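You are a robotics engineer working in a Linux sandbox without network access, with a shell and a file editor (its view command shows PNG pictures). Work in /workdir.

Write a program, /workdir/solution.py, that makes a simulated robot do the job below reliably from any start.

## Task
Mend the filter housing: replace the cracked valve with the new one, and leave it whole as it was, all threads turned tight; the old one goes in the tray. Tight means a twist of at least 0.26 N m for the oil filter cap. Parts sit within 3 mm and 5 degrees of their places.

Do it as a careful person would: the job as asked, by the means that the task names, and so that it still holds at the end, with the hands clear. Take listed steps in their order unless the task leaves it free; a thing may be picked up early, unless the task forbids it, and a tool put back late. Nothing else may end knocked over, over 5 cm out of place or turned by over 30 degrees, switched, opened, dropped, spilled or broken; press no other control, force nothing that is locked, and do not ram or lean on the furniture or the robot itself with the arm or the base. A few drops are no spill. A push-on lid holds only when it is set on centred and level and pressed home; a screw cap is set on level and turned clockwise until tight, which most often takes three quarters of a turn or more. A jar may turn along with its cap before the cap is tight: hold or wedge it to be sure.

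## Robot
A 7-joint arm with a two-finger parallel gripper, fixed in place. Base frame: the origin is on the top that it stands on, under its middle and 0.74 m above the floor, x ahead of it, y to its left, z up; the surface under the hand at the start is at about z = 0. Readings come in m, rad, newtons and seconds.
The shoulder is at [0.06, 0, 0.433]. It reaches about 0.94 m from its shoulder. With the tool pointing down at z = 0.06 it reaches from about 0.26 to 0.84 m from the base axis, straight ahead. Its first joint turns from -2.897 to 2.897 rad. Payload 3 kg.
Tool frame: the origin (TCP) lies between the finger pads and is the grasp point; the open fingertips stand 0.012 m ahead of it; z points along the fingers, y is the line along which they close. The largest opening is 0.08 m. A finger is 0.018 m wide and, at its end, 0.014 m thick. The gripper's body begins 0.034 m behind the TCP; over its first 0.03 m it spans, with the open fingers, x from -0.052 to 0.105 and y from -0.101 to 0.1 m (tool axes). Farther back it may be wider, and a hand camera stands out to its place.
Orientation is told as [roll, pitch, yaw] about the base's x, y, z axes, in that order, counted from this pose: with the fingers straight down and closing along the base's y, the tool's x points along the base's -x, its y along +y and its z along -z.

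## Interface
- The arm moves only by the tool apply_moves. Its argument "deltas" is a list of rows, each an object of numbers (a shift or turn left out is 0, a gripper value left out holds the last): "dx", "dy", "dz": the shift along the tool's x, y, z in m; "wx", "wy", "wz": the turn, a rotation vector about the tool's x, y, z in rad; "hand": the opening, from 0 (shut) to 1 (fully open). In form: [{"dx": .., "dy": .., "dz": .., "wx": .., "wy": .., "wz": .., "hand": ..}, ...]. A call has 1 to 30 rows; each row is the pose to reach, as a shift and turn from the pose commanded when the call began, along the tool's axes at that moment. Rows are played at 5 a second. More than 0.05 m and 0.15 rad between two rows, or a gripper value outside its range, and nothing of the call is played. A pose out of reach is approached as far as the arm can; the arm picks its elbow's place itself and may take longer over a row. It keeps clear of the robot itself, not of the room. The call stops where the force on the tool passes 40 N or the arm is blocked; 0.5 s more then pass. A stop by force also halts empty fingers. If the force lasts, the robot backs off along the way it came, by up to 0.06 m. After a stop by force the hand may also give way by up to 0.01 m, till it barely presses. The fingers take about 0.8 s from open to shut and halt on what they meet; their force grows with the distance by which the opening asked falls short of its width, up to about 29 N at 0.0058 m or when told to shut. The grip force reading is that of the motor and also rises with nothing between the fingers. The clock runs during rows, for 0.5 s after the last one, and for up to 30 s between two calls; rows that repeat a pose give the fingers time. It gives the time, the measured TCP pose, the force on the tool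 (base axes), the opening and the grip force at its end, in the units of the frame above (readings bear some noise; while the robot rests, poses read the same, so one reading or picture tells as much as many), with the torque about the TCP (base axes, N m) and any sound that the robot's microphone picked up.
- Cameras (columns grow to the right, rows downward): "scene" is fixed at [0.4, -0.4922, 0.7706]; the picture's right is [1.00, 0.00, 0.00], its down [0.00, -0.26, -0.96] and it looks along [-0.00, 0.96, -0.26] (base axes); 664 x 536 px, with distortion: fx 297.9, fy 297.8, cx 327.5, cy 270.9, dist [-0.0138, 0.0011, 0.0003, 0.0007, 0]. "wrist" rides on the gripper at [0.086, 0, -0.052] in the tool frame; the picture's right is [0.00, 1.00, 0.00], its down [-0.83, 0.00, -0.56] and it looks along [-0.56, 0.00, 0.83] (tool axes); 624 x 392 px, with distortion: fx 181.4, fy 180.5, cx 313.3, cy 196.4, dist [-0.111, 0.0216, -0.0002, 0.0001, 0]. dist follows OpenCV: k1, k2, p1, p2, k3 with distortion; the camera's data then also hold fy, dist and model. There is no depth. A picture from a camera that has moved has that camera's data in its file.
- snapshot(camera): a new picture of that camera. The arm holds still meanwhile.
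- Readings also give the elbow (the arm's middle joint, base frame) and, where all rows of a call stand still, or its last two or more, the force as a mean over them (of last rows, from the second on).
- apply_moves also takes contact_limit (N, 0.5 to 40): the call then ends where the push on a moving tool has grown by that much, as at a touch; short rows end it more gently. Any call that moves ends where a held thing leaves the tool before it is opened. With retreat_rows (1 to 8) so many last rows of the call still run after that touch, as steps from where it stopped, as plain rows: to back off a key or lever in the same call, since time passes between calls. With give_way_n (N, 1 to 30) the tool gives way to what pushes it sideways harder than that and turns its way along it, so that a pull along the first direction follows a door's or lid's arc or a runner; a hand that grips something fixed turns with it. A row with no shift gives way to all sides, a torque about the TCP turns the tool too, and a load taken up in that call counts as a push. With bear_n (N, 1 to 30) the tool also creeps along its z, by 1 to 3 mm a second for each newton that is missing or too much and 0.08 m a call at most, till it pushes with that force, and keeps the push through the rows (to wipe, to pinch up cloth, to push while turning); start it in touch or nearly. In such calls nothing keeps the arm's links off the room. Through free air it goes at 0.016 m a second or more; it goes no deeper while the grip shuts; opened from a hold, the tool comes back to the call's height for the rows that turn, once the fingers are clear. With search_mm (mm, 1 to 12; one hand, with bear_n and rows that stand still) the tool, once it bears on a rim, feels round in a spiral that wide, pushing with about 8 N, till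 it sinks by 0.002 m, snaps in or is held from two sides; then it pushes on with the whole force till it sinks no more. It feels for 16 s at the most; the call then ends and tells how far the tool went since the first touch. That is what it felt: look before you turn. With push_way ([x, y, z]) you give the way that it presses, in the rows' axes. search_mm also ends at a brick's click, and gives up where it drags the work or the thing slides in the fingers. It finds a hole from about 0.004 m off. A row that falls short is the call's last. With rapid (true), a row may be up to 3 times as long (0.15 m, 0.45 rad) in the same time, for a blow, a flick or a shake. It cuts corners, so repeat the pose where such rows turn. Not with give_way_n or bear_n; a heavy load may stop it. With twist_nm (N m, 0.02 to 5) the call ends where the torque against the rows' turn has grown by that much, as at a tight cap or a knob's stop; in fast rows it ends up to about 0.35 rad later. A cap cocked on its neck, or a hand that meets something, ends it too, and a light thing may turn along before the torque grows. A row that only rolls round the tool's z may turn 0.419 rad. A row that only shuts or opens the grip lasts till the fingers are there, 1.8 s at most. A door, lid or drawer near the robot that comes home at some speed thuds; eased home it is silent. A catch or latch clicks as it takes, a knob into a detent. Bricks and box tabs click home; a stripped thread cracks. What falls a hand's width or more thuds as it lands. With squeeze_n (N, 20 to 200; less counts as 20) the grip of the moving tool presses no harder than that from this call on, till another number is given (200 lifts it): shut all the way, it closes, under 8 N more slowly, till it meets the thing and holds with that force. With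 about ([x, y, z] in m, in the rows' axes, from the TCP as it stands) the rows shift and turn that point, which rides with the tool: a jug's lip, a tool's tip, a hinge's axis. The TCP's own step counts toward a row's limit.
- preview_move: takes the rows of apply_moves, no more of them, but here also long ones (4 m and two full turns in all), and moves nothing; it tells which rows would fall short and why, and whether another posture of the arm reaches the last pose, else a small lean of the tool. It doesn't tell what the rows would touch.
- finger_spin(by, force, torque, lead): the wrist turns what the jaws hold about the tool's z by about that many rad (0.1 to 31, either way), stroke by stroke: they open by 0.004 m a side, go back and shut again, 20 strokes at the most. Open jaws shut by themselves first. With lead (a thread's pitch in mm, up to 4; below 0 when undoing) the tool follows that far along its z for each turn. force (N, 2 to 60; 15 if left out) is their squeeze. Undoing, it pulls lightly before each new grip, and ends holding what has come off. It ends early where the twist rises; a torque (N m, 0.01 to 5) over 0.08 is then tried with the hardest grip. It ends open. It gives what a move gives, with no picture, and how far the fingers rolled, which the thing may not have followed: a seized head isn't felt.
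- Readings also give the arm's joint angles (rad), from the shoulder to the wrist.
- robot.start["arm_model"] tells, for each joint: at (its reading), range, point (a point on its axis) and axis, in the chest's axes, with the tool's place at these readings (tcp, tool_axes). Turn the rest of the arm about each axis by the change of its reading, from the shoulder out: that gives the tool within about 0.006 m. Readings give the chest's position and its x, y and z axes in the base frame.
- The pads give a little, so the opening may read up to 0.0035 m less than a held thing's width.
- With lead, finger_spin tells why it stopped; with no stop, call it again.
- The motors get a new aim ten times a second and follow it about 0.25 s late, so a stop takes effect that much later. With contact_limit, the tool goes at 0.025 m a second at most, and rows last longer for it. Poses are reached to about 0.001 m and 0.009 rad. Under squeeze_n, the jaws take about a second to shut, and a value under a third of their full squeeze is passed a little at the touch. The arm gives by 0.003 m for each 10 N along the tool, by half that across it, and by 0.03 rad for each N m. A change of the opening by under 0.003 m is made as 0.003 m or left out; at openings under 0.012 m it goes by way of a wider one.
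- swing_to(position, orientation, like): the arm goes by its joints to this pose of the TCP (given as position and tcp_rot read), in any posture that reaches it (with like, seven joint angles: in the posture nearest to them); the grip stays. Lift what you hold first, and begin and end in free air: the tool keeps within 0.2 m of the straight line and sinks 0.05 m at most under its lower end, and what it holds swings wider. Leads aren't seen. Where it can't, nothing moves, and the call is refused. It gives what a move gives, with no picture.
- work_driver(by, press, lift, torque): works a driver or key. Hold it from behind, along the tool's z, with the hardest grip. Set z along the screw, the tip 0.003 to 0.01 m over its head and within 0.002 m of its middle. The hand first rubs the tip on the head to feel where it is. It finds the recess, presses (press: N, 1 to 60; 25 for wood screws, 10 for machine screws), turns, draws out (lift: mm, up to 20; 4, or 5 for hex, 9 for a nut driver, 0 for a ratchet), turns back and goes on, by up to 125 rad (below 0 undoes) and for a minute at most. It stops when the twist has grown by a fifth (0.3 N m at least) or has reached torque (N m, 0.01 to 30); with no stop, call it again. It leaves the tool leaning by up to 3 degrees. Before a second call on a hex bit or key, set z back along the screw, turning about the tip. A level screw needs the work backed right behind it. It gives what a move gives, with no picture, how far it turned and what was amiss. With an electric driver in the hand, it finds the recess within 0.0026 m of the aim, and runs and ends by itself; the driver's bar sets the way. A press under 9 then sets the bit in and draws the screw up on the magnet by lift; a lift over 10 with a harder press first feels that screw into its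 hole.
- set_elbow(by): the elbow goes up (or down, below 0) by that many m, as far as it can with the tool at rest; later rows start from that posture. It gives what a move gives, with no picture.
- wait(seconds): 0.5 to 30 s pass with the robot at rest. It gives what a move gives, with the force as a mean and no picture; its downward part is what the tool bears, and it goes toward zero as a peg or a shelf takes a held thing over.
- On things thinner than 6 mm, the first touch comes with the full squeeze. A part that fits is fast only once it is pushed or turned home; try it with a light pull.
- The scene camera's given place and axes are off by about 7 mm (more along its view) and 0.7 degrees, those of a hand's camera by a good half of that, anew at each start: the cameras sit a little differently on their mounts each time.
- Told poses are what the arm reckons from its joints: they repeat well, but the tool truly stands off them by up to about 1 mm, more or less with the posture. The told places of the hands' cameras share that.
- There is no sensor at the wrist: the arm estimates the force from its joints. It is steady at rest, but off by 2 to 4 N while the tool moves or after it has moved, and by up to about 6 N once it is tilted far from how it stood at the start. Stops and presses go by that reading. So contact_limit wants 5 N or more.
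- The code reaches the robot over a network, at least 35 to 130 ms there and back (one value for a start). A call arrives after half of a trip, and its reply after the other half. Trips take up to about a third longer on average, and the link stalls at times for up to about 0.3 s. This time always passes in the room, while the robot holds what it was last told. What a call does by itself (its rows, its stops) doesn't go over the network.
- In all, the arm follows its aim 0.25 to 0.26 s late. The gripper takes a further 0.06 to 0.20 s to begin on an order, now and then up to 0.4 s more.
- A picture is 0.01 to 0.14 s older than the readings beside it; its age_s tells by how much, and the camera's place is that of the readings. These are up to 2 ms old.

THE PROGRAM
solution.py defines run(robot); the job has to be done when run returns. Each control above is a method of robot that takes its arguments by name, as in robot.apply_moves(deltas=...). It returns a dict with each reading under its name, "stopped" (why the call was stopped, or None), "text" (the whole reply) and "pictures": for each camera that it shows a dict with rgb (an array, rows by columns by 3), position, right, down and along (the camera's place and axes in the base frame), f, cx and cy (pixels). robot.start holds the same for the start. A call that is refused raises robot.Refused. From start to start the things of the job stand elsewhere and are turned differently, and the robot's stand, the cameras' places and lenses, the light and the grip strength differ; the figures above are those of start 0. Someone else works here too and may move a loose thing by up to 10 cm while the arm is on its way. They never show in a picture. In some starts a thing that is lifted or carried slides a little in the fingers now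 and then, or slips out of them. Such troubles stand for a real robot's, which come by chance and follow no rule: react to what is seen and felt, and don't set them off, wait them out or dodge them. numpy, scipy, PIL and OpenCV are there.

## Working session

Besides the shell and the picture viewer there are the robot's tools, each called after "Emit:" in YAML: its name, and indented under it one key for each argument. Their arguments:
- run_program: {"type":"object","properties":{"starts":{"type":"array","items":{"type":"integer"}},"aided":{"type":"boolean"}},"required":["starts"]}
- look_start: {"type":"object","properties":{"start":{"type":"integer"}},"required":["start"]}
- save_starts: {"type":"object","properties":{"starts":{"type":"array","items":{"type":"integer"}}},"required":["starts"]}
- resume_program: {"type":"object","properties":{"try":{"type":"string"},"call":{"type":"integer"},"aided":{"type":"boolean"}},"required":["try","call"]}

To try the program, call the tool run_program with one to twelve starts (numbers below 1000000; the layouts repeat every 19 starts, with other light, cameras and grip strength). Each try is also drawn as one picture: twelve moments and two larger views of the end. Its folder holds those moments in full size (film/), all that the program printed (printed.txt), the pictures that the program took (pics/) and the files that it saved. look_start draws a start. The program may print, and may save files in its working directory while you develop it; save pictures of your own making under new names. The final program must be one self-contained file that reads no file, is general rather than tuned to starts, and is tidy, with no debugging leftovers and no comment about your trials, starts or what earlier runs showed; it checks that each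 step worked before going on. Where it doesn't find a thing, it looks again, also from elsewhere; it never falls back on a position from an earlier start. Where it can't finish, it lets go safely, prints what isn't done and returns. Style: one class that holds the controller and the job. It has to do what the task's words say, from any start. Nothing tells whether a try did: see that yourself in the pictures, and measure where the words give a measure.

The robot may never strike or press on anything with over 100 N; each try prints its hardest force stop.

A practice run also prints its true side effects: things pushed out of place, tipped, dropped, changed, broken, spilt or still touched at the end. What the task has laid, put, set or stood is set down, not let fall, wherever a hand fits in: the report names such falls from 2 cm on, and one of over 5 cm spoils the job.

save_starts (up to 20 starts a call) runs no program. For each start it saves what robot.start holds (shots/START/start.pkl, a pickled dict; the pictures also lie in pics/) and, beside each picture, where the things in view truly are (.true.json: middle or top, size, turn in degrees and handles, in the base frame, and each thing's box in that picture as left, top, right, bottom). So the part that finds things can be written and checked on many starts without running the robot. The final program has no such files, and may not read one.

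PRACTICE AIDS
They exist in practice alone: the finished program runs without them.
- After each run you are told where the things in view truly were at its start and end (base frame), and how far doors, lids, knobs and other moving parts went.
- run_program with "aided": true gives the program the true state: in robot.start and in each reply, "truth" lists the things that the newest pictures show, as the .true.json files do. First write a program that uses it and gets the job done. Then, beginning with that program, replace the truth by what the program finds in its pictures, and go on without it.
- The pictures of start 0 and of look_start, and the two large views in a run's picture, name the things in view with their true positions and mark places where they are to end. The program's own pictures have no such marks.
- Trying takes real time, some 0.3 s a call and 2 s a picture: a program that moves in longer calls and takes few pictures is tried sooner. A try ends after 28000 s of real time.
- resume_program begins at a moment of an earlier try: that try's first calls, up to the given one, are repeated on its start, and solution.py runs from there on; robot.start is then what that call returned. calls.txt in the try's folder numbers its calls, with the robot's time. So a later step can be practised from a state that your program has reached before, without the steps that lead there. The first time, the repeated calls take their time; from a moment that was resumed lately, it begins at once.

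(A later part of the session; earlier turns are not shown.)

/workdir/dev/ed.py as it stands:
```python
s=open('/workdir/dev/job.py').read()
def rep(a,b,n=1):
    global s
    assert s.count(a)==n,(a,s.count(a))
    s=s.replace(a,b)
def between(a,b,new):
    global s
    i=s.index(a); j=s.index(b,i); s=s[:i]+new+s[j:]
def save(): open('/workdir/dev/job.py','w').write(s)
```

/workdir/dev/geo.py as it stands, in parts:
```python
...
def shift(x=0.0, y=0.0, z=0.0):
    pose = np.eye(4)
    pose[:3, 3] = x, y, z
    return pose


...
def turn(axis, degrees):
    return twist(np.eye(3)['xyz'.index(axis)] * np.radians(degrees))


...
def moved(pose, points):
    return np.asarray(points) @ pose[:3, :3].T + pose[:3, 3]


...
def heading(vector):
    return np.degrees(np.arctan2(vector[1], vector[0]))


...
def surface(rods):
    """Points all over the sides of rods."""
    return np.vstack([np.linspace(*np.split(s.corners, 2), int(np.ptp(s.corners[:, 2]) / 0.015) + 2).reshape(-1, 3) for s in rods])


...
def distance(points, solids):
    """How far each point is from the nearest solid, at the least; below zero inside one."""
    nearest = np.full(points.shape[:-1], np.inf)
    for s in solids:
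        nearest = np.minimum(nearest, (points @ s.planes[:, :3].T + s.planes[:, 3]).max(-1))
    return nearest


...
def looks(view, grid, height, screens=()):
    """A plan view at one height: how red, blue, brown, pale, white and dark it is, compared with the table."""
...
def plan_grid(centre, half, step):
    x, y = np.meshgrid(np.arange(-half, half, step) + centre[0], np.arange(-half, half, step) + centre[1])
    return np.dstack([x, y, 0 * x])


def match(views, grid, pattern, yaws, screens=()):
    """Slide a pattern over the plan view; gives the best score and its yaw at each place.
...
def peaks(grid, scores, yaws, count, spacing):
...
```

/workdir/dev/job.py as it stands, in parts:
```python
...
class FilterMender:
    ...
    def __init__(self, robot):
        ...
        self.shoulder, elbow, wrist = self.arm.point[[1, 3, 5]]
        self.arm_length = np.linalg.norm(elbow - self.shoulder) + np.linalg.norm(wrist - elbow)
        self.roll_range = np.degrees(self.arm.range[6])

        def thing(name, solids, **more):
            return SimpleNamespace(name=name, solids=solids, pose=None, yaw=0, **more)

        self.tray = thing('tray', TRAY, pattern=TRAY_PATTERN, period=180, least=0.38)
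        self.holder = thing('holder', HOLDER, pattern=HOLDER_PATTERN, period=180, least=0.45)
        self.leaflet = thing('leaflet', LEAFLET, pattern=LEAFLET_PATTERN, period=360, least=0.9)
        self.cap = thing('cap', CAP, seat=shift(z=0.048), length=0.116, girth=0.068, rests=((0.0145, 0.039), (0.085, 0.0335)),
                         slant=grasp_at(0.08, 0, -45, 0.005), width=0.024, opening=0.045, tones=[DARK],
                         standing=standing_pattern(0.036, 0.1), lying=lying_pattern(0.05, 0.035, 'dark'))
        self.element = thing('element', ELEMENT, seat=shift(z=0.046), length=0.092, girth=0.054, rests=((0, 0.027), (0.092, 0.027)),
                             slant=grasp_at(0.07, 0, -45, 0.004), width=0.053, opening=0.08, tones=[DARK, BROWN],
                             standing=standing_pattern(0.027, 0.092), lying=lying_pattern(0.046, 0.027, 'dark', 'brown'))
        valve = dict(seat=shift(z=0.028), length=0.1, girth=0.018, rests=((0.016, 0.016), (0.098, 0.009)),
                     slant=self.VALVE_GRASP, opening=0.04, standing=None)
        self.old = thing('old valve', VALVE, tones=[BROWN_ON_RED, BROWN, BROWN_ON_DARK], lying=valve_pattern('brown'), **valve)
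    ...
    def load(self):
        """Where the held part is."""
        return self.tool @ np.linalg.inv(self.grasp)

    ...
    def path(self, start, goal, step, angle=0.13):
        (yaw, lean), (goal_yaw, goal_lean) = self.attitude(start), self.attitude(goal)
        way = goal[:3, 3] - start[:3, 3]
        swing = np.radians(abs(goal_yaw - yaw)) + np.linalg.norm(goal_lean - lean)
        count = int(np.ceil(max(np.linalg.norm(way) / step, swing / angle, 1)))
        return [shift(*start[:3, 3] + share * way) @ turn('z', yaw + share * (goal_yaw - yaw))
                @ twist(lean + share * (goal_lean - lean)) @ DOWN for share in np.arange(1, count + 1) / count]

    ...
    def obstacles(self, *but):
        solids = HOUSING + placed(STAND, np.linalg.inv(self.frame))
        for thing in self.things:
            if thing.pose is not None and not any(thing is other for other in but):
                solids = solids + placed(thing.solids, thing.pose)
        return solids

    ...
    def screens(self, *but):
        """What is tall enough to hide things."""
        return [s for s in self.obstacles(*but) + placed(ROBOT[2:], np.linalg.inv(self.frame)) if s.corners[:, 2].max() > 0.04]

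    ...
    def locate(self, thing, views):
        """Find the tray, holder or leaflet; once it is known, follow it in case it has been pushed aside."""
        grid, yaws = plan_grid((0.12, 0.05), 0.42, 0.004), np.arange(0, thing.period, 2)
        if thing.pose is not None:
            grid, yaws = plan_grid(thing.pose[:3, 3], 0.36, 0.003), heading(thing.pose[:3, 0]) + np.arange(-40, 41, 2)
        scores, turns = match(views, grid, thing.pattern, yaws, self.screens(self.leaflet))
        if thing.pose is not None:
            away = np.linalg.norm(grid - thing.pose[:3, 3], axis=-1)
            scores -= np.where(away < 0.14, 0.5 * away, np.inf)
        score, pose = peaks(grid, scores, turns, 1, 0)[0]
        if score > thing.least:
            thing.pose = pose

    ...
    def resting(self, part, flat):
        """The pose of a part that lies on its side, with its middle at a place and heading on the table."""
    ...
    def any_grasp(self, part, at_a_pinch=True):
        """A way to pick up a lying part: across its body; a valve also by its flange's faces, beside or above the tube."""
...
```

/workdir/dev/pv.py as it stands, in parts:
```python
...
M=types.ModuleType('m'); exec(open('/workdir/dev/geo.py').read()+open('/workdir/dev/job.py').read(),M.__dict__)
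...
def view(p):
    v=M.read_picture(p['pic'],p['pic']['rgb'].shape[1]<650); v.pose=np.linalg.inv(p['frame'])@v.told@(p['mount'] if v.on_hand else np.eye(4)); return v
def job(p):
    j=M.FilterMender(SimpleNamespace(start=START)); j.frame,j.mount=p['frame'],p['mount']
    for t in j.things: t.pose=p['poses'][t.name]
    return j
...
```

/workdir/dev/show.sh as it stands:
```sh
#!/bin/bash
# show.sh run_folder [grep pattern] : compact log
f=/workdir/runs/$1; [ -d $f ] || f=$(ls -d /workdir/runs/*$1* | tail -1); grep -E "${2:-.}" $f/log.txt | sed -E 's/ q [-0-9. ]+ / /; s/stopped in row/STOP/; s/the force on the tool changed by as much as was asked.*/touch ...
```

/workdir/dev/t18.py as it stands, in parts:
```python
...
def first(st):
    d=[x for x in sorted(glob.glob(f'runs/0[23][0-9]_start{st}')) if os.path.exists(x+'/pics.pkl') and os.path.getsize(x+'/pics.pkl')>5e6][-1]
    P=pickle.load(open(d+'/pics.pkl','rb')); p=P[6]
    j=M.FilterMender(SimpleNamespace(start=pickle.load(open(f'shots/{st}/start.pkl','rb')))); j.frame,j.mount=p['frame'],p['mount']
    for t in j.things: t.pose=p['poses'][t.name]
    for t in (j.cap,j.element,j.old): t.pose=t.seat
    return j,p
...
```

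Emit:
run_program:
  starts: [0,2,4,7,10,13,15,17]
  aided: true

```text
start 0: the program ran to its end; ended at 241 s after 113 calls; force stops 0; side effects: none; picture: runs/041_start0/film.png
truly, at the start (base frame, m): new valve middle [0.274, 0.618, 0.013], turned -174.0 degrees; oil filter cap middle [0.23, 0.364, 0.106], turned 45.0 degrees; scrap tray top [0.505, 0.485, 0.004], turned 45.0 degrees; tray middle [0.505, 0.485, 0.014], turned 45.0 degrees; valve holder middle [0.392, 0.569, 0.01], turned 45.0 degrees
truly, at the end (base frame, m): oil filter element middle [0.23, 0.364, 0.092], turned 45.0 degrees; new valve middle [0.274, 0.618, 0.013], turned -174.0 degrees; oil filter cap middle [-0.013, 0.318, 0.058], turned 105.0 degrees; scrap tray top [0.505, 0.485, 0.004], turned 45.0 degrees; valve holder middle [0.392, 0.569, 0.01], turned 45.0 degrees; tray middle [0.505, 0.485, 0.014], turned 45.0 degrees
DROPPED cap at -150 140 -> -204 139 58 0
remove_cap: the cap slipped out of the fingers
calls 113 sim 240.6 cpu 28

start 2: the program ran to its end; ended at 229 s after 114 calls; force stops 0; side effects: none; picture: runs/041_start2/film.png
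truly, at the start (base frame, m): new valve middle [0.303, 0.553, 0.013], turned 11.0 degrees; oil filter cap middle [0.3, 0.364, 0.106], turned 45.0 degrees; scrap tray top [0.576, 0.485, 0.004], turned 45.0 degrees; leaflet middle [0.131, 0.602, 0.133], turned 44.0 degrees; valve holder middle [0.463, 0.569, 0.01], turned 45.0 degrees
truly, at the end (base frame, m): oil filter element middle [0.3, 0.364, 0.092], turned 45.0 degrees; new valve middle [0.303, 0.553, 0.013], turned 11.0 degrees; oil filter cap middle [0.394, 0.219, 0.058], turned -75.0 degrees; cracked valve middle [0.3, 0.364, 0.078], turned 45.0 degrees; scrap tray top [0.576, 0.485, 0.004], turned 45.0 degrees; valve holder middle [0.463, 0.569, 0.01], turned 45.0 degrees; tray middle [0.576, 0.485, 0.014], turned 45.0 degrees
DROPPED cap at -90 -195 -> -37 -169 58 0
remove_cap: the cap slipped out of the fingers
calls 114 sim 229.4 cpu 25

start 4: the program ran to its end; ended at 216 s after 105 calls; force stops 0; side effects: none; picture: runs/041_start4/film.png
truly, at the start (base frame, m): new valve middle [0.459, 0.701, 0.013], turned -52.0 degrees; oil filter cap middle [0.336, 0.4, 0.106], turned 45.0 degrees; scrap tray top [0.612, 0.52, 0.004], turned 45.0 degrees; leaflet middle [0.09, 0.553, 0.133], turned 58.0 degrees; valve holder middle [0.499, 0.605, 0.01], turned 45.0 degrees
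truly, at the end (base frame, m): oil filter element middle [0.336, 0.4, 0.092], turned 45.0 degrees; new valve middle [0.459, 0.701, 0.013], turned -52.0 degrees; oil filter cap middle [0.2, 0.468, 0.058], turned 67.0 degrees; scrap tray top [0.612, 0.52, 0.004], turned 45.0 degrees; valve holder middle [0.499, 0.605, 0.01], turned 45.0 degrees; tray middle [0.612, 0.52, 0.014], turned 45.0 degrees
DROPPED cap at 10 140 -> -47 144 58 0
remove_cap: the cap slipped out of the fingers
calls 105 sim 215.8 cpu 26

start 7: the program ran to its end; ended at 340 s after 175 calls; force stops 0; side effects: none; picture: runs/041_start7/film.png
truly, at the start (base frame, m): new valve middle [0.367, 0.552, 0.013], turned 38.0 degrees; oil filter cap middle [0.23, 0.435, 0.106], turned 45.0 degrees; scrap tray top [0.506, 0.555, 0.004], turned 45.0 degrees; leaflet middle [0.108, 0.685, 0.133], turned 44.0 degrees; valve holder middle [0.392, 0.64, 0.01], turned 45.0 degrees; tray middle [0.506, 0.555, 0.014], turned 45.0 degrees
truly, at the end (base frame, m): oil filter element middle [0.23, 0.435, 0.092], turned 45.0 degrees; new valve middle [0.367, 0.552, 0.013], turned 38.0 degrees; oil filter cap middle [0.133, 0.534, 0.035], turned 129.0 degrees; cracked valve middle [0.23, 0.435, 0.078], turned 45.0 degrees; scrap tray top [0.506, 0.555, 0.004], turned 45.0 degrees; leaflet middle [0.107, 0.687, 0.133], turned 44.0 degrees; valve holder middle [0.392, 0.64, 0.01], turned 45.0 degrees; tray middle [0.506, 0.555, 0.014], turned 45.0 degrees
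DROPPED cap at -150 110 -> 2 139 35 94
remove_cap: the cap slipped out of the fingers
remove_cap: there is no room to grip the cap
remove_cap: there is no room to grip the cap
remove_cap: there is no room to grip the cap
remove_cap: there is no room to grip the cap
remove_cap: there is no room to grip the cap
remove_cap: there is no room to grip the cap
remove_cap: there is no room to grip the cap
Not done: remove cap, <lambda>, <lambda>, <lambda>, <lambda>, <lambda>
calls 175 sim 340.2 cpu 56

start 10: the program ran to its end; ended at 816 s after 433 calls; force stops 0; side effects: none; picture: runs/041_start10/film.png
truly, at the start (base frame, m): new valve middle [0.333, 0.732, 0.013], turned 96.0 degrees; oil filter cap middle [0.265, 0.47, 0.106], turned 45.0 degrees; scrap tray top [0.541, 0.591, 0.004], turned 45.0 degrees; leaflet middle [0.009, 0.598, 0.133], turned 40.0 degrees
truly, at the end (base frame, m): oil filter element middle [0.265, 0.47, 0.092], turned 45.0 degrees; new valve middle [0.333, 0.732, 0.013], turned 96.0 degrees; oil filter cap middle [0.214, 0.189, 0.036], turned -2.0 degrees; cracked valve middle [0.265, 0.47, 0.078], turned 45.0 degrees; scrap tray top [0.541, 0.591, 0.004], turned 45.0 degrees; valve holder middle [0.428, 0.675, 0.01], turned 45.0 degrees; tray middle [0.541, 0.591, 0.014], turned 45.0 degrees; leaflet middle [0.009, 0.598, 0.133], turned 40.0 degrees
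DROPPED cap at -110 -165 -> -226 -188 36 95
remove_cap: the cap slipped out of the fingers
remove_cap: the cap could not be gripped
remove_cap: the cap could not be gripped
remove_cap: a pose was out of reach
remove_cap: there is no room to grip the cap
remove_cap: there is no room to grip the cap
remove_cap: there is no room to grip the cap
remove_cap: there is no room to grip the cap
Not done: remove cap, <lambda>, <lambda>, <lambda>, <lambda>, <lambda>
calls 433 sim 815.8 cpu 127

start 13: the program ran to its end; ended at 217 s after 106 calls; force stops 0; side effects: none; picture: runs/041_start13/film.png
truly, at the start (base frame, m): new valve middle [0.681, -0.409, 0.013], turned 15.0 degrees; oil filter cap middle [0.4, -0.265, 0.106], turned -45.0 degrees; scrap tray top [0.52, -0.541, 0.004], turned -45.0 degrees; leaflet middle [0.541, -0.101, 0.133], turned -42.0 degrees; tray middle [0.52, -0.541, 0.014], turned -45.0 degrees; valve holder middle [0.605, -0.428, 0.01], turned -45.0 degrees
truly, at the end (base frame, m): oil filter element middle [0.4, -0.265, 0.092], turned -45.0 degrees; new valve middle [0.681, -0.409, 0.013], turned 15.0 degrees; oil filter cap middle [0.166, -0.293, 0.058], turned -166.0 degrees; cracked valve middle [0.4, -0.265, 0.078], turned -45.0 degrees; scrap tray top [0.52, -0.541, 0.004], turned -45.0 degrees; valve holder middle [0.605, -0.428, 0.01], turned -45.0 degrees; tray middle [0.52, -0.541, 0.014], turned -45.0 degrees
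DROPPED cap at -90 -165 -> -146 -185 58 0
remove_cap: the cap slipped out of the fingers
calls 106 sim 217.1 cpu 26

start 15: the program ran to its end; ended at 234 s after 110 calls; force stops 0; side effects: none; picture: runs/041_start15/film.png
truly, at the start (base frame, m): new valve middle [0.342, 0.682, 0.013], turned -51.0 degrees; oil filter cap middle [0.265, 0.4, 0.106], turned 45.0 degrees; scrap tray top [0.541, 0.52, 0.004], turned 45.0 degrees; leaflet middle [0.055, 0.536, 0.133], turned 27.0 degrees
truly, at the end (base frame, m): oil filter element middle [0.265, 0.4, 0.092], turned 45.0 degrees; new valve middle [0.342, 0.682, 0.013], turned -51.0 degrees; oil filter cap middle [0.514, 0.298, 0.058], turned -74.0 degrees; scrap tray top [0.541, 0.52, 0.004], turned 45.0 degrees; valve holder middle [0.428, 0.605, 0.01], turned 45.0 degrees; tray middle [0.541, 0.52, 0.014], turned 45.0 degrees
DROPPED cap at 130 -195 -> 105 -248 58 0
remove_cap: the cap slipped out of the fingers
calls 110 sim 233.9 cpu 27

start 17: the program ran to its end; ended at 243 s after 116 calls; force stops 0; side effects: none; picture: runs/041_start17/film.png
truly, at the start (base frame, m): new valve middle [0.324, 0.616, 0.013], turned -67.0 degrees; oil filter cap middle [0.3, 0.435, 0.106], turned 45.0 degrees; scrap tray top [0.576, 0.555, 0.004], turned 45.0 degrees; leaflet middle [0.147, 0.636, 0.133], turned 43.0 degrees; valve holder middle [0.463, 0.64, 0.01], turned 45.0 degrees; tray middle [0.576, 0.555, 0.014], turned 45.0 degrees
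truly, at the end (base frame, m): oil filter element middle [0.3, 0.435, 0.092], turned 45.0 degrees; new valve middle [0.324, 0.616, 0.013], turned -67.0 degrees; oil filter cap middle [0.293, 0.27, 0.058], turned 105.0 degrees; cracked valve middle [0.3, 0.435, 0.078], turned 45.0 degrees; scrap tray top [0.576, 0.555, 0.004], turned 45.0 degrees; valve holder middle [0.463, 0.64, 0.01], turned 45.0 degrees; tray middle [0.576, 0.555, 0.014], turned 45.0 degrees
DROPPED cap at -110 -165 -> -122 -111 58 0
remove_cap: the cap slipped out of the fingers
calls 116 sim 242.7 cpu 26
```

```bash
cd /workdir; dev/show.sh 041_start10 "FOUND|TROUBLE|shut_on|feel<take|RECOV" 150 | head -50
```

```text
   FOUND new valve 234.7 137.0 13.1 err 1.5 -0.0 0.1 tilt 95/94
23 set_fingers<shut_on<grip_cap t69 p -0.2 0.2 161.3 F 2 1 -1 Tz0.42 gap23.5 
24 set_fingers<shut_on<grip_cap t70 p -0.2 0.2 161.3 F 3 2 -2 Tz0.42 gap23.5 
33 set_fingers<shut_on<grip_cap t88 p 0.0 -0.5 162.6 F -1 1 -1 Tz0.19 gap23.5 
34 set_fingers<shut_on<grip_cap t89 p 0.0 -0.5 162.6 F -2 0 -1 Tz0.14 gap23.5 
42 set_fingers<shut_on<grip_cap t107 p -0.3 0.4 165.0 F -1 -1 -0 Tz0.12 gap23.5 
43 set_fingers<shut_on<grip_cap t108 p -0.3 0.4 165.0 F -1 -2 -0 Tz0.13 gap23.5 
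51 set_fingers<shut_on<grip_cap t125 p 0.1 -0.5 165.0 F -1 1 -1 Tz0.17 gap23.5 
52 set_fingers<shut_on<grip_cap t126 p 0.1 -0.5 165.0 F -2 0 -1 Tz0.15 gap23.5 
60 set_fingers<shut_on<grip_cap t143 p -0.3 0.5 167.6 F -0 0 0 Tz0.15 gap23.5 
61 set_fingers<shut_on<grip_cap t144 p -0.3 0.5 167.6 F -0 0 -0 Tz0.15 gap23.5 
69 set_fingers<shut_on<grip_cap t161 p 0.7 -0.7 169.1 F -1 0 -1 Tz-0.05 gap23.5 
70 set_fingers<shut_on<grip_cap t162 p 0.7 -0.7 169.1 F -1 0 -1 Tz-0.06 gap23.5 
   TROUBLE the cap slipped out of the fingers
   FOUND new valve 234.3 136.4 13.1 err 1.3 -0.9 0.1 tilt 95/94
   FOUND cap -226.9 -186.4 35.6 err -1.3 1.4 -0.4 tilt 94/95
   RECOVERED new valve 233 137 13 t94; il filter cap -226 -188 36 t95; ilter element -0 -0 92 t0; cracked valve -0 -0 78 t0;
   TROUBLE there is no room to grip the cap
   FOUND cap -224.5 -188.5 35.6 err 1.0 -0.7 -0.4 tilt 94/95
118 feel<take<lay_handy t256 p -233.1 -200.6 48.0 F -2 2 1 Tz0.13 gap79.6 
119 feel<take<lay_handy t257 p -233.0 -200.8 44.1 F -2 0 0 Tz0.06 gap79.6 
120 set_fingers<shut_on<take t259 p -233.0 -200.8 44.0 F -3 0 0 Tz0.07 gap64.9 
121 set_fingers<shut_on<take t260 p -233.1 -200.8 44.0 F -3 0 1 Tz0.06 gap64.9 
   FOUND cap -222.7 -189.4 35.6 err 0.7 -0.9 -0.4 tilt 94/95
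130 feel<take<lay_handy t274 p -219.9 -194.0 48.9 F -2 0 -0 Tz0.07 gap79.9 
131 feel<take<lay_handy t276 p -219.9 -194.3 45.0 F -2 0 0 Tz0.11 gap79.9 
132 set_fingers<shut_on<take t277 p -219.9 -194.5 44.8 F -2 1 1 Tz0.14 gap64.6 
133 set_fingers<shut_on<take t278 p -219.9 -194.4 44.8 F -2 1 1 Tz0.13 gap64.6 
   FOUND cap -222.7 -190.1 35.6 err -0.0 -0.8 0.6 tilt 94/94
141 feel<take<lay_handy t291 p -195.9 -179.4 51.4 F -2 1 0 Tz0.14 gap79.6 
142 feel<take<lay_handy t292 p -195.9 -179.2 47.1 F -1 -0 1 Tz0.10 gap79.6 
143 set_fingers<shut_on<take t294 p -195.9 -179.2 47.1 F -1 -0 1 Tz0.10 gap64.6 
144 set_fingers<shut_on<take t295 p -195.9 -179.2 47.1 F -1 -0 1 Tz0.10 gap64.6 
   NOT FOUND cap -223 -191 36
   FOUND new valve 234.6 137.1 13.1 err 1.6 -0.1 0.1 tilt 95/94
   FOUND cap -223.9 -190.2 35.6 err -1.2 0.4 -0.4 tilt 94/95
   FOUND cap -222.0 -190.2 35.6 err 0.6 0.5 -0.4 tilt 94/95
176 feel<take<lay_handy t358 p -217.9 -190.8 49.9 F -1 -1 1 Tz0.08 gap79.6 
177 feel<take<lay_handy t360 p -217.9 -190.8 45.9 F -1 -0 1 Tz0.17 gap79.6 
178 set_fingers<shut_on<take t361 p -217.8 -190.9 45.9 F -1 -0 1 Tz0.17 gap64.9 
179 set_fingers<shut_on<take t362 p -217.9 -190.8 45.9 F -1 -0 2 Tz0.16 gap64.9 
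   NOT FOUND cap -223 -189 36
   FOUND new valve 234.5 137.0 13.1 err 1.5 -0.3 0.1 tilt 95/94
   FOUND cap -224.6 -189.2 35.6 err -1.9 0.0 -0.4 tilt 94/95
   NOT FOUND cap -223 -189 36
215 feel<take<lay_handy t434 p -201.3 -180.0 51.0 F -0 2 1 Tz0.12 gap79.9 
216 feel<take<lay_handy t435 p -201.4 -179.8 47.3 F -1 0 -0 Tz0.08 gap79.9 
217 set_fingers<shut_on<take t437 p -201.5 -179.7 47.3 F -1 0 -0 Tz0.09 gap65.3 
218 set_fingers<shut_on<take t438 p -201.5 -179.7 47.3 F -0 0 -0 Tz0.10 gap64.9 
   NOT FOUND cap -225 -186 36
```

View /workdir/runs/041_start10/film.png

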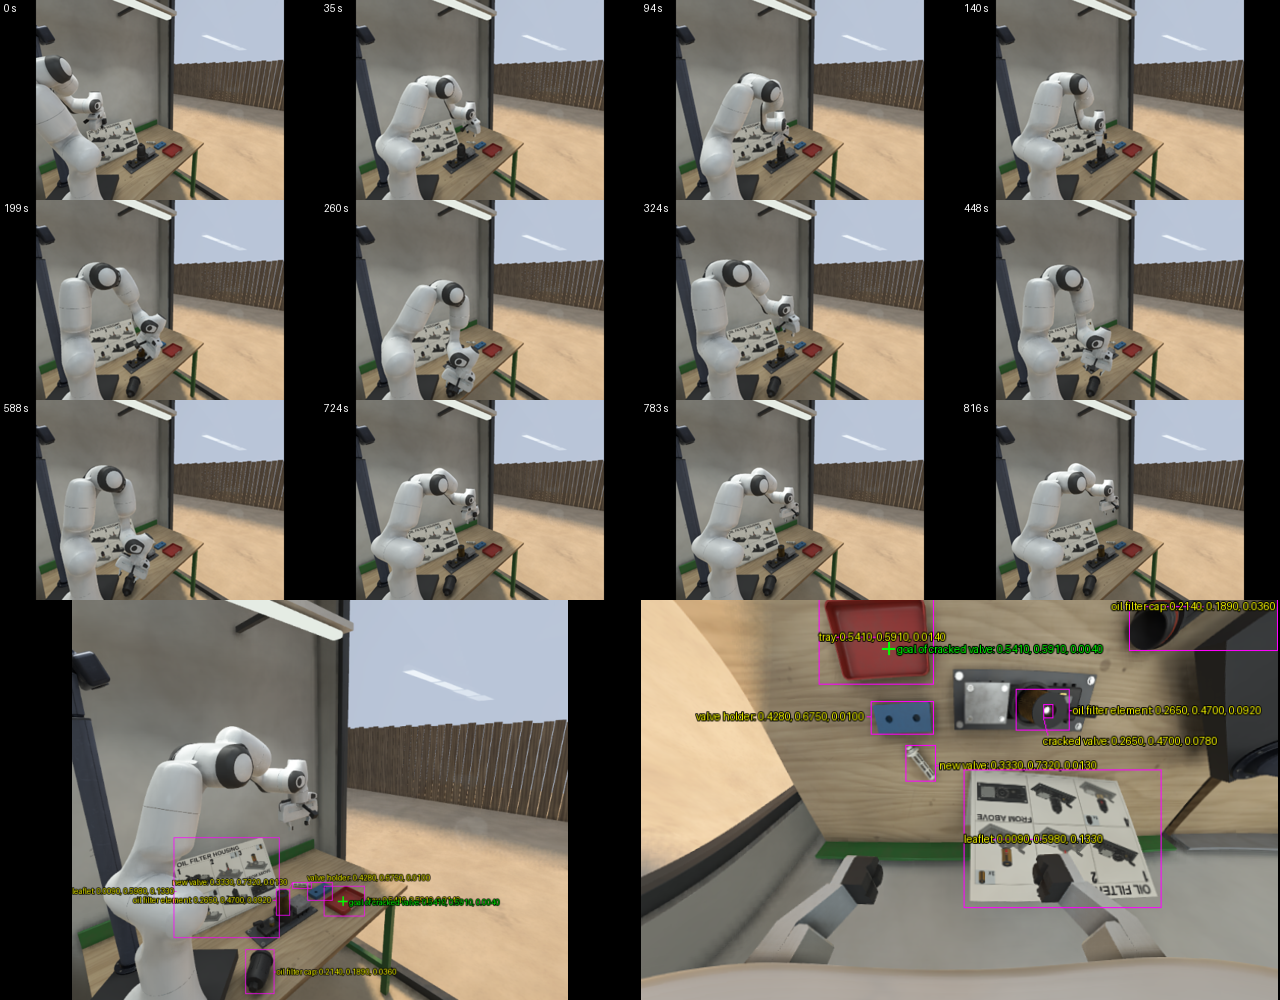

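```bash
cd /workdir; dev/show.sh 041_start7 "fit cap|FOUND cap|RECOV" 150 | head -6; python3 -c "
from PIL import Image
im=Image.open('runs/041_start7/film.png'); im.crop((640,600,1280,1000)).save('tmp/s.png')"; cat dev/mc2.py
```

```text
   fit cap 1 139 36 h-5 t94 share 0.76
   FOUND cap 0.7 139.5 35.6 err -1.5 0.4 0.6 tilt 94/94
   RECOVERED new valve 180 -14 13 t94; il filter cap 2 139 35 t94; ilter element 1 0 92 t0; cracked valve 1 0 78 t0;
   fit cap 1 139 36 h-5 t94 share 0.79
   FOUND cap 1.3 139.4 35.6 err -0.9 0.3 0.6 tilt 94/94
   RECOVERED new valve 180 -14 13 t94; il filter cap 2 139 35 t94; ilter element 1 0 92 t0; cracked valve 1 0 78 t0;
# offline Monte Carlo of the planning chain with a toppled part
import sys,time; sys.path.insert(0,'dev')
from t18 import *
from multiprocessing import Pool
def go(a):
    st,seed=a; r=np.random.default_rng([st,seed]); j,p=first(st); t0=time.process_time(); which=seed%4
    out=[]; f=lambda P,z=0:'(%d,%d)'%tuple((M.moved(P,[0,0,z])[:2]*1000).round())
    def take(part,plan):
        for _ in range(4):
            try: g,o,w=plan(part)
            except M.NoRoom:
                if not j.make_room(part,plan): raise
                continue
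            j.held,j.grasp,j.held_gap=part,g,w; return
        raise M.Trouble('loop')
    def set_down(pose,o):
        out.append(j.held.name[:3]+('_' if M.on_its_side(pose) else '')+f(pose,.05)); j.held.pose=pose; j.held=None
    def topple(part,spot):
        for _ in range(200):
            c=spot[:2,3]*r.uniform(.3,1.1)+r.normal(0,.04,2); part.pose=None
            pose=j.resting(part,M.shift(*c)@M.turn('z',r.uniform(0,360)))
            if c[1]>-.22 and M.distance(M.moved(pose,M.surface(part.solids)),[s for s in j.obstacles(part) if s.corners[:,2].max()>.01]).min()>-.002: break
        part.pose=pose; j.held=None; out.append('['+part.name[:3]+f(pose,.05)+'h%d]'%M.heading(pose[:3,2])); j.stand_up(part)
    j.take,j.set_down,j.rise=take,set_down,lambda *a:0
    try:
        j.held_gap=.03; j.lay_out_valve()
        j.held,j.grasp=j.cap,M.grasp_at(j.HEX_GRIP,60); j.park()
        if which==0: topple(j.cap,j.cap.pose)
        j.held,j.grasp=j.element,j.top_grasp(j.element)[0]; j.park()
        if which==1: topple(j.element,j.element.pose)
        j.seat_pose(j.old,j.VALVE_GRASP); j.old.pose=j.lying_pose(j.old,j.VALVE_GRASP,j.tray_spots())
        j.lay_handy(j.new); take(j.new,j.slanting_grasp); j.new.pose=j.seat_pose(j.new,j.grasp); j.held=None
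        for k,q in ((2,j.element),(3,j.cap)):
            if which==k: topple(q,q.pose)
            take(q,j.top_grasp); q.pose=j.seat_pose(q,j.grasp); j.held=None
    except M.Trouble as e: out.append('FAIL '+str(e))
    return st,seed,' '.join(out),round(time.process_time()-t0)
if __name__=='__main__':
    n=int(sys.argv[1]); sts=[int(a) for a in sys.argv[2:]] or range(19)
    R=Pool(os.cpu_count()).map(go,[(st,s) for st in sts for s in range(n)],1)
    F=[r for r in R if 'FAIL' in r[2]]
    for r in F: print(*r[:2],r[2][r[2].find('['):].replace('there is no room ',''),r[3])
    print(len(F),'of',len(R),'max cpu',max(r[3] for r in R))
```

View /workdir/tmp/s.png

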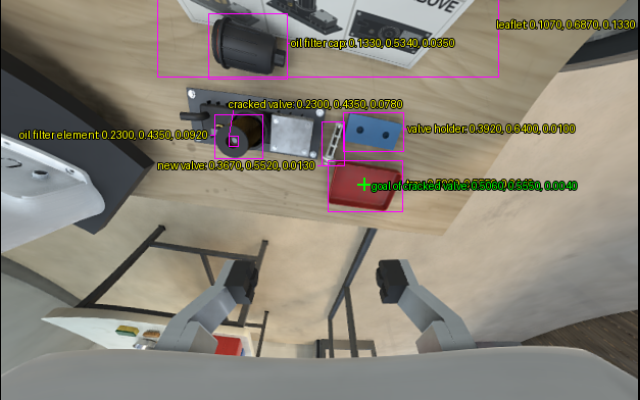

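```bash
cd /workdir; cat dev/t18.py | head -40; cat dev/ov.py | head -40; python3 - <<'EOF'
import pickle,numpy as np
P=pickle.load(open('runs/041_start7/pics.pkl','rb'))
p=P[-1]; np.set_printoptions(precision=3,suppress=True)
print(p['poses']['leaflet'][:2], p['poses']['cap'][:3])
for q in P[::-1]:
    t=[t for t in q['truth'] or [] if t['name']=='leaflet']
    if t: print(t[0], np.linalg.inv(q['frame'])@np.r_[t[0]['centre'],1]); break
print([(i,q['who'][:30]) for i,q in enumerate(P)][-14:])
EOF
```

```text
import sys; sys.path.insert(0,'dev')
from pv import *
import os
def first(st):
    d=[x for x in sorted(glob.glob(f'runs/0[23][0-9]_start{st}')) if os.path.exists(x+'/pics.pkl') and os.path.getsize(x+'/pics.pkl')>5e6][-1]
    P=pickle.load(open(d+'/pics.pkl','rb')); p=P[6]
    j=M.FilterMender(SimpleNamespace(start=pickle.load(open(f'shots/{st}/start.pkl','rb')))); j.frame,j.mount=p['frame'],p['mount']
    for t in j.things: t.pose=p['poses'][t.name]
    for t in (j.cap,j.element,j.old): t.pose=t.seat
    return j,p
if __name__=='__main__':
  for st in range(19):
    j,p=first(st)
    def kind():
        try: j.seat_grasp(0.008); return 'seat'
        except M.NoRoom: pass
        try: g,o,w=j.any_grasp(j.new,False)
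        except M.NoRoom: return 'NONE'
        return ('flange' if w<0.01 else 'tube')+' %.0f'%(1000*j.room_at(j.new.pose@g,o,j.obstacles(j.new)))
    a=kind(); j.cap.pose=j.element.pose=j.old.pose=None; b=kind()
    print(st,p['who'].split('<')[2],(M.moved(j.new.pose,[0,0,.05])[:2]*1000).round(),round(M.heading(j.new.pose[:3,2])),'leaflet',(j.leaflet.pose[:2,3]*1000).round(),round(M.heading(j.leaflet.pose[:3,0])),'shoulder',(M.moved(np.linalg.inv(j.frame),j.shoulder)[:2]*1000).round(),a,'|',b)
# ov.py RUN:n[:part] ... : draws the believed pose of a part on pictures
import sys; sys.path.insert(0,'dev')
from pv import *
ims=[]
for a in sys.argv[1:]:
    run,n,*name=a.split(':'); name=name[0] if name else 'new'
    p=[p for p in load(run) if p['n']==int(n)][0]; v=view(p); j=job(p); part=getattr(j,name)
    im=cv2.resize(np.ascontiguousarray(p['pic']['rgb'][:,:,::-1]),None,fx=2,fy=2)
    pose=part.pose if p['held']!=part.name else p['tool']@np.linalg.inv(p['grasp'])
    if pose is not None:
        for s in M.placed(part.solids,pose):
            px,_=M.project(v,s.corners); cv2.polylines(im,[cv2.convexHull(np.int32(px*2))],True,(0,255,0),1)
    if j.leaflet.pose is not None:
        px,ok=M.project(v,M.moved(j.leaflet.pose,[(x,0,0) for x in np.arange(-.21,.21,.01)]))
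        for q in px[ok]: cv2.circle(im,tuple(np.int32(q*2)),2,(0,0,255),-1)
    ims.append(cv2.resize(im[:600,174:1074],(750,500)))
if len(ims)%2 and len(ims)>1: ims.append(ims[0]*0)
cv2.imwrite('/workdir/tmp/s.png',np.vstack([np.hstack(ims[i:i+2]) for i in range(0,len(ims),2)]))
[[1.    0.    0.    0.095]
 [0.    1.    0.    0.17 ]] [[-0.077  0.095  0.992 -0.056]
 [ 0.007  0.995 -0.095  0.145]
 [-0.997  0.    -0.078  0.04 ]]
{'name': 'leaflet', 'centre': [0.107, 0.687, 0.133], 'size': [0.42, 0.193, 0.265], 'yaw': 44.0, 'tilt': 0, 'foot_top_z': [0.0, 0.265]} [0.092 0.265 0.133 1.   ]
[(25, 'picture<_rec<attempt'), (26, 'picture<_rec<attempt'), (27, 'picture<picture_from<survey'), (28, 'picture<picture_from<survey'), (29, 'picture<_rec<attempt'), (30, 'picture<_rec<attempt'), (31, 'picture<picture_from<survey'), (32, 'picture<picture_from<survey'), (33, 'picture<_rec<attempt'), (34, 'picture<_rec<attempt'), (35, 'picture<picture_from<survey'), (36, 'picture<picture_from<survey'), (37, 'picture<_rec<attempt'), (38, 'picture<_rec<attempt')]
```

```bash
cd /workdir; cat dev/pv.py | head -20; cat > dev/t30.py <<'EOF'
# leaflet pose error over runs
import sys; sys.path.insert(0,'dev')
from pv import *
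for d in sorted(glob.glob('runs/04[01]_*')+glob.glob('runs/039_*')):
    P=pickle.load(open(d+'/pics.pkl','rb'))
    for q in P[5:]:
        t=[t for t in q['truth'] or [] if t['name']=='leaflet']
        if t and q['poses']['leaflet'] is not None:
            t=t[0]; T=np.linalg.inv(q['frame'])@M.shift(*t['centre'][:2])@M.turn('z',t['yaw'])@M.shift(y=-t['size'][1]/2)
            E=np.linalg.inv(q['poses']['leaflet'])@T
            print(d[5:],t['size'],(M.moved(E,[(-.21,0,0),(.21,0,0)])[:,:2]*1000).round().ravel()); break
EOF
python3 dev/t30.py
```

```text
import sys,pickle,glob,types,numpy as np,cv2
from types import SimpleNamespace
np.set_printoptions(precision=2,suppress=True,linewidth=200)
M=types.ModuleType('m'); exec(open('/workdir/dev/geo.py').read()+open('/workdir/dev/job.py').read(),M.__dict__)
def load(run):
    d=(glob.glob(f'/workdir/runs/{run}') or sorted(glob.glob(f'/workdir/runs/*{run}*')))[-1]; return pickle.load(open(d+'/pics.pkl','rb'))
START=pickle.load(open('/workdir/shots/0/start.pkl','rb'))
def view(p):
    v=M.read_picture(p['pic'],p['pic']['rgb'].shape[1]<650); v.pose=np.linalg.inv(p['frame'])@v.told@(p['mount'] if v.on_hand else np.eye(4)); return v
def job(p):
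    j=M.FilterMender(SimpleNamespace(start=START)); j.frame,j.mount=p['frame'],p['mount']
    for t in j.things: t.pose=p['poses'][t.name]
    return j
def truth(p,name):
    for t in p['truth'] or []:
        if name in t['name'] and 'centre' in t: return M.moved(np.linalg.inv(p['frame']),t['centre']),t['tilt'],t['yaw']
if __name__=='__main__':
    P=load(sys.argv[1]); ns=[int(a) for a in sys.argv[2:]]
    if not ns: print([(p['n'],p['who'].split('<')[1]) for p in P]); sys.exit()
    ims=[cv2.resize(p['pic']['rgb'][:,:,::-1],(624,392)) for p in P if p['n'] in ns]
039_start76 [0.42, 0.193, 0.265] [-207.   -2.  213.   -2.]
039_start77 [0.42, 0.193, 0.265] [ -60.  188. -479.  202.]
039_start78 [0.42, 0.193, 0.265] [-212.    2.  208.   -5.]
039_start79 [0.42, 0.193, 0.265] [-213.   -5.  207.   -5.]
039_start80 [0.42, 0.193, 0.265] [-203.   -7.  217.    2.]
039_start81 [0.42, 0.193, 0.265] [-210.    3.  210.   -4.]
039_start82 [0.42, 0.193, 0.265] [-218.    7.  202.   -8.]
039_start83 [0.42, 0.193, 0.265] [-213.   -0.  207.   -8.]
039_start84 [0.42, 0.193, 0.265] [-211.    2.  209.   -5.]
039_start85 [0.42, 0.193, 0.265] [-215.   -5.  205.   -4.]
040_start82 [0.42, 0.193, 0.265] [-221.    7.  198.   -9.]
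040_start83 [0.42, 0.193, 0.265] [-213.   -0.  207.   -8.]
040_start85 [0.42, 0.193, 0.265] [-215.   -5.  205.   -5.]
040_start86 [0.42, 0.193, 0.265] [-211.  -12.  209.   -4.]
040_start87 [0.42, 0.193, 0.265] [-211.   -6.  209.   -7.]
040_start88 [0.42, 0.193, 0.265] [-203.   -3.  217.   -2.]
040_start89 [0.42, 0.193, 0.265] [-214.    1.  206.   -5.]
040_start90 [0.42, 0.193, 0.265] [-209.   -4.  211.   -4.]
040_start91 [0.42, 0.193, 0.265] [-213.   -2.  207.   -0.]
040_start92 [0.42, 0.193, 0.265] [-213.    0.  207.   -7.]
040_start93 [0.42, 0.193, 0.265] [-211.   -3.  209.   -2.]
040_start94 [0.42, 0.193, 0.265] [-207.   -6.  213.   -5.]
041_start0 [0.42, 0.193, 0.265] [-213.   -6.  207.   -7.]
041_start10 [0.42, 0.193, 0.265] [-209.  -11.  211.   -3.]
041_start13 [0.42, 0.193, 0.265] [-213.    2.  207.   -6.]
041_start15 [0.42, 0.193, 0.265] [-212.   -2.  208.   -1.]
041_start17 [0.42, 0.193, 0.265] [-211.   -4.  209.   -4.]
041_start2 [0.42, 0.193, 0.265] [-211.    1.  208.   -6.]
041_start4 [0.42, 0.193, 0.265] [-215.   -1.  205.   -9.]
041_start7 [0.42, 0.193, 0.265] [-212.    1.  208.   -7.]
```

```bash
cd /workdir; cat > dev/t31.py <<'EOF'
# leaflet detection on the calibration pictures of all runs
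import sys,os; sys.path.insert(0,'dev')
from pv import *
from multiprocessing import Pool
def go(d):
    try: P=pickle.load(open(d+'/pics.pkl','rb'))
    except Exception: return None
    ks=[i for i,q in enumerate(P) if 'calibrate' in q['who']]
    if len(ks)<4 or len(P)<=ks[3]+1: return None
    last=P[ks[3]+1]; j=job(last)
    for t in j.things: t.pose=None
    for t in (j.cap,j.element,j.old): t.pose=t.seat
    V=[view(dict(q,frame=last['frame'],mount=last['mount'])) for q in P[ks[0]-1:ks[3]+1]]
    j.locate(j.leaflet,V)
    for q in P:
        t=[t for t in q['truth'] or [] if t['name']=='leaflet']
        if t:
            t=t[0]; T=np.linalg.inv(last['frame'])@M.shift(*t['centre'][:2])@M.turn('z',t['yaw'])@M.shift(y=-t['size'][1]/2)
            if j.leaflet.pose is None: return d[5:],'none',T[:2,3]
            E=np.linalg.inv(j.leaflet.pose)@T; e=(M.moved(E,[(-.21,0,0),(.21,0,0)])[:,:2]*1000).round().ravel()
            return (d[5:],e,T[:2,3],M.heading(T[:3,0]),j.leaflet.pose[:2,3]) if np.abs(e-[-210,-4,210,-4]).max()>14 else 'ok'
R=Pool(2).map(go,sorted(glob.glob('runs/04[01]_*')+glob.glob('runs/03[3-9]_*')),1)
print(R.count('ok')); [print(r) for r in R if r and r!='ok']
EOF
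OMP_NUM_THREADS=1 python3 dev/t31.py
```

```text
68
('039_start77', array([ -60.,  188., -479.,  202.]), array([-0.03,  0.17]), np.float64(-1.9044215389737082), array([-0.3 ,  0.37]))
```

```bash
cd /workdir; cat > /tmp/t.py <<'EOF'
import sys,os; sys.path.insert(0,'dev')
from pv import *
P=load('039_start77'); ks=[i for i,q in enumerate(P) if 'calibrate' in q['who']]
last=P[ks[3]+1]; j=job(last)
for t in j.things: t.pose=None
for t in (j.cap,j.element,j.old): t.pose=t.seat
V=[view(dict(q,frame=last['frame'],mount=last['mount'])) for q in P[ks[0]-1:ks[3]+1]]
grid=M.plan_grid((0.12,0.05),0.42,0.004)
s,y=M.match(V,grid,M.LEAFLET_PATTERN,np.arange(0,360,2),j.screens(j.leaflet))
for sc,p in M.peaks(grid,s,y,5,0.1): print(round(sc,2),p[:2,3],M.heading(p[:3,0]))
L=[M.looks(v,grid,0,j.screens()) for v in V]
ims=[np.uint8(255*np.nan_to_num(np.nanmean([l[k] for l in L],0),nan=.25))[::-1] for k in ('white','pale')]
a=cv2.cvtColor(cv2.resize(np.hstack(ims),(784,392)),cv2.COLOR_GRAY2BGR)
cv2.imwrite('tmp/s.png',np.hstack([a,np.uint8(V[0].rgb[:,:,::-1])]))
EOF
python3 /tmp/t.py 2>/dev/null
```

```text
0.9 [-0.3   0.37] 180.0
0.89 [-0.03  0.17] -1.9999999999999918
0.76 [-0.2   0.36] 178.0
0.67 [-0.13  0.18] -1.9999999999999918
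0.65 [0.07 0.17] 0.0
```

View /workdir/tmp/s.png

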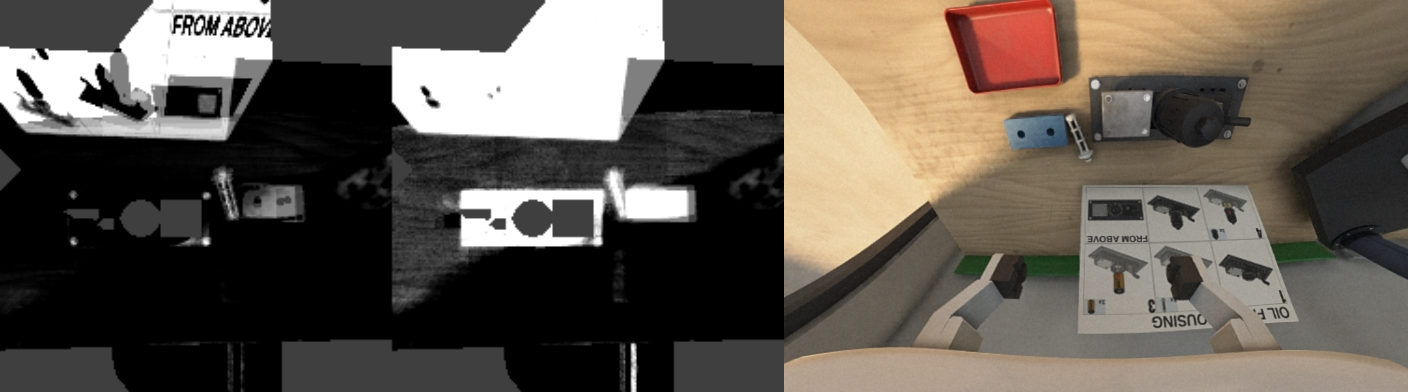

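```bash
cd /workdir; cat > dev/t32.py <<'EOF'
# furniture scores on the calibration pictures of all runs
import sys,os; sys.path.insert(0,'dev')
from pv import *
from multiprocessing import Pool
def go(d):
    try: P=pickle.load(open(d+'/pics.pkl','rb'))
    except Exception: return None
    ks=[i for i,q in enumerate(P) if 'calibrate' in q['who']]
    if len(ks)<4 or len(P)<=ks[3]+1: return None
    last=P[ks[3]+1]; j=job(last)
    for t in j.things: t.pose=None
    for t in (j.cap,j.element,j.old): t.pose=t.seat
    V=[view(dict(q,frame=last['frame'],mount=last['mount'])) for q in P[ks[0]-1:ks[3]+1]]
    grid=M.plan_grid((0.12,0.05),0.42,0.004); out=[]
    for t in (j.leaflet,j.tray,j.holder):
        s,y=M.match(V,grid,t.pattern,np.arange(0,t.period,2),j.screens(j.leaflet))
        if t is j.leaflet: s[(grid[...,1]*np.cos(np.radians(y))-grid[...,0]*np.sin(np.radians(y)))<0]=-9
        out+=[p[0] for p in M.peaks(grid,s,y,2,0.2)]
    return d[5:],out
R=[r for r in Pool(2).map(go,sorted(glob.glob('runs/04[01]_*')+glob.glob('runs/03[0-9]_*')),1) if r]
A=np.array([r[1] for r in R]); print(len(A))
for k in range(6):
    o=np.argsort(A[:,k]*(1 if k%2==0 else -1))[:5]; print(k,np.median(A[:,k]).round(2),[(R[i][0],round(float(A[i,k]),2)) for i in o])
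EOF
OMP_NUM_THREADS=1 python3 dev/t32.py
```

```text
81
0 1.29 [('039_start77', 0.89), ('037_start2', 1.13), ('041_start2', 1.15), ('036_start2', 1.16), ('034_start65', 1.16)]
1 0.7 [('034_start69', 1.07), ('030_start12', 1.07), ('036_start18', 1.07), ('033_start18', 1.06), ('033_start12', 1.06)]
2 0.8 [('041_start2', 0.74), ('036_start2', 0.75), ('041_start4', 0.75), ('038_start2', 0.75), ('036_start4', 0.76)]
3 0.15 [('040_start83', 0.15), ('040_start92', 0.15), ('040_start82', 0.15), ('039_start82', 0.15), ('040_start90', 0.15)]
4 0.98 [('039_start77', 0.57), ('037_start2', 0.86), ('038_start2', 0.87), ('041_start2', 0.87), ('036_start2', 0.88)]
5 0.13 [('038_start13', 0.14), ('036_start0', 0.14), ('037_start0', 0.14), ('034_start69', 0.14), ('035_start74', 0.14)]
```

```bash
cd /workdir; cat > /tmp/e2.py <<'EOF'
import sys; sys.path.insert(0,'/workdir/dev')
from ed import *
rep("period=180, least=0.45)","period=180, least=0.36)")
rep("period=360, least=0.9)","period=360, least=0.75)")
rep('''        if thing.pose is not None:
            away = np.linalg.norm(grid''','''        if thing is self.leaflet:
            faces_away = grid[..., 1] * np.cos(np.radians(turns)) < grid[..., 0] * np.sin(np.radians(turns))
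            scores[faces_away] = -np.inf
        if thing.pose is not None:
            away = np.linalg.norm(grid''')
rep("length=0.116, girth=0.068","length=0.116, girth=0.066")
save()
EOF
python3 /tmp/e2.py; OMP_NUM_THREADS=1 python3 dev/t31.py
cat > dev/mc3.py <<'EOF'
# offline: a cap or element that has rolled against the leaflet or the plate
import sys,time; sys.path.insert(0,'dev')
from t18 import *
from multiprocessing import Pool
def go(a):
    st,seed=a; r=np.random.default_rng([st,seed]); j,p=first(st); t0=time.process_time()
    part=j.cap if seed%2==0 else j.element; wall=('leaflet','leaflet','plate+','plate-')[seed//2%4]
    j.new.pose=j.new.seat
    if part is j.element: j.cap.pose=None
    rad=.039 if part is j.cap else .027; u=r.uniform(-.17,.2); way=r.choice([0,180])
    if wall=='leaflet':
        L=j.leaflet.pose; x=np.clip(M.moved(np.linalg.inv(L),[u,.15,0])[0],-.2,.2)
        flat=L@M.shift(x,-.004-(.027 if part is j.cap else .0195))@M.turn('z',way+(-5 if way==0 else 5)*(part is j.cap)*-1)
    else: flat=M.shift(u*.8,(.06+(.021 if part is j.cap else .017))*(1 if wall=='plate+' else -1))@M.turn('z',way)
    part.pose=None; pose=j.resting(part,flat)
    if M.distance(M.moved(pose,M.surface(part.solids)),[s for s in j.obstacles(part,j.leaflet) if s.corners[:,2].max()>.01]).min()<-.002: return None
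    part.pose=pose
    try: g,o,w=j.any_grasp(part); res='w%d'%(w*1000)
    except M.NoRoom: res='FAIL'
    return part.name,wall,res,st,(flat[:2,3]*1000).round(),round(time.process_time()-t0)
if __name__=='__main__':
    R=[r for r in Pool(2).map(go,[(st,s) for st in range(19) for s in range(int(sys.argv[1]))],1) if r]
    from collections import Counter
    for k,v in sorted(Counter(r[:3] for r in R).items()): print(k,v)
    print('max cpu',max(r[-1] for r in R))
    if len(sys.argv)>2: [print(r) for r in R if r[2]=='FAIL']
EOF
time OMP_NUM_THREADS=1 python3 dev/mc3.py 8
```

```text
69
('cap', 'leaflet', 'FAIL') 31
('cap', 'plate+', 'FAIL') 9
('cap', 'plate+', 'w66') 10
('cap', 'plate-', 'FAIL') 1
('cap', 'plate-', 'w66') 16
('element', 'leaflet', 'FAIL') 35
('element', 'plate+', 'FAIL') 10
('element', 'plate+', 'w54') 8
('element', 'plate-', 'FAIL') 7
('element', 'plate-', 'w54') 10
max cpu 2
real	0m43.003s
user	1m17.000s
sys	0m3.671s
```

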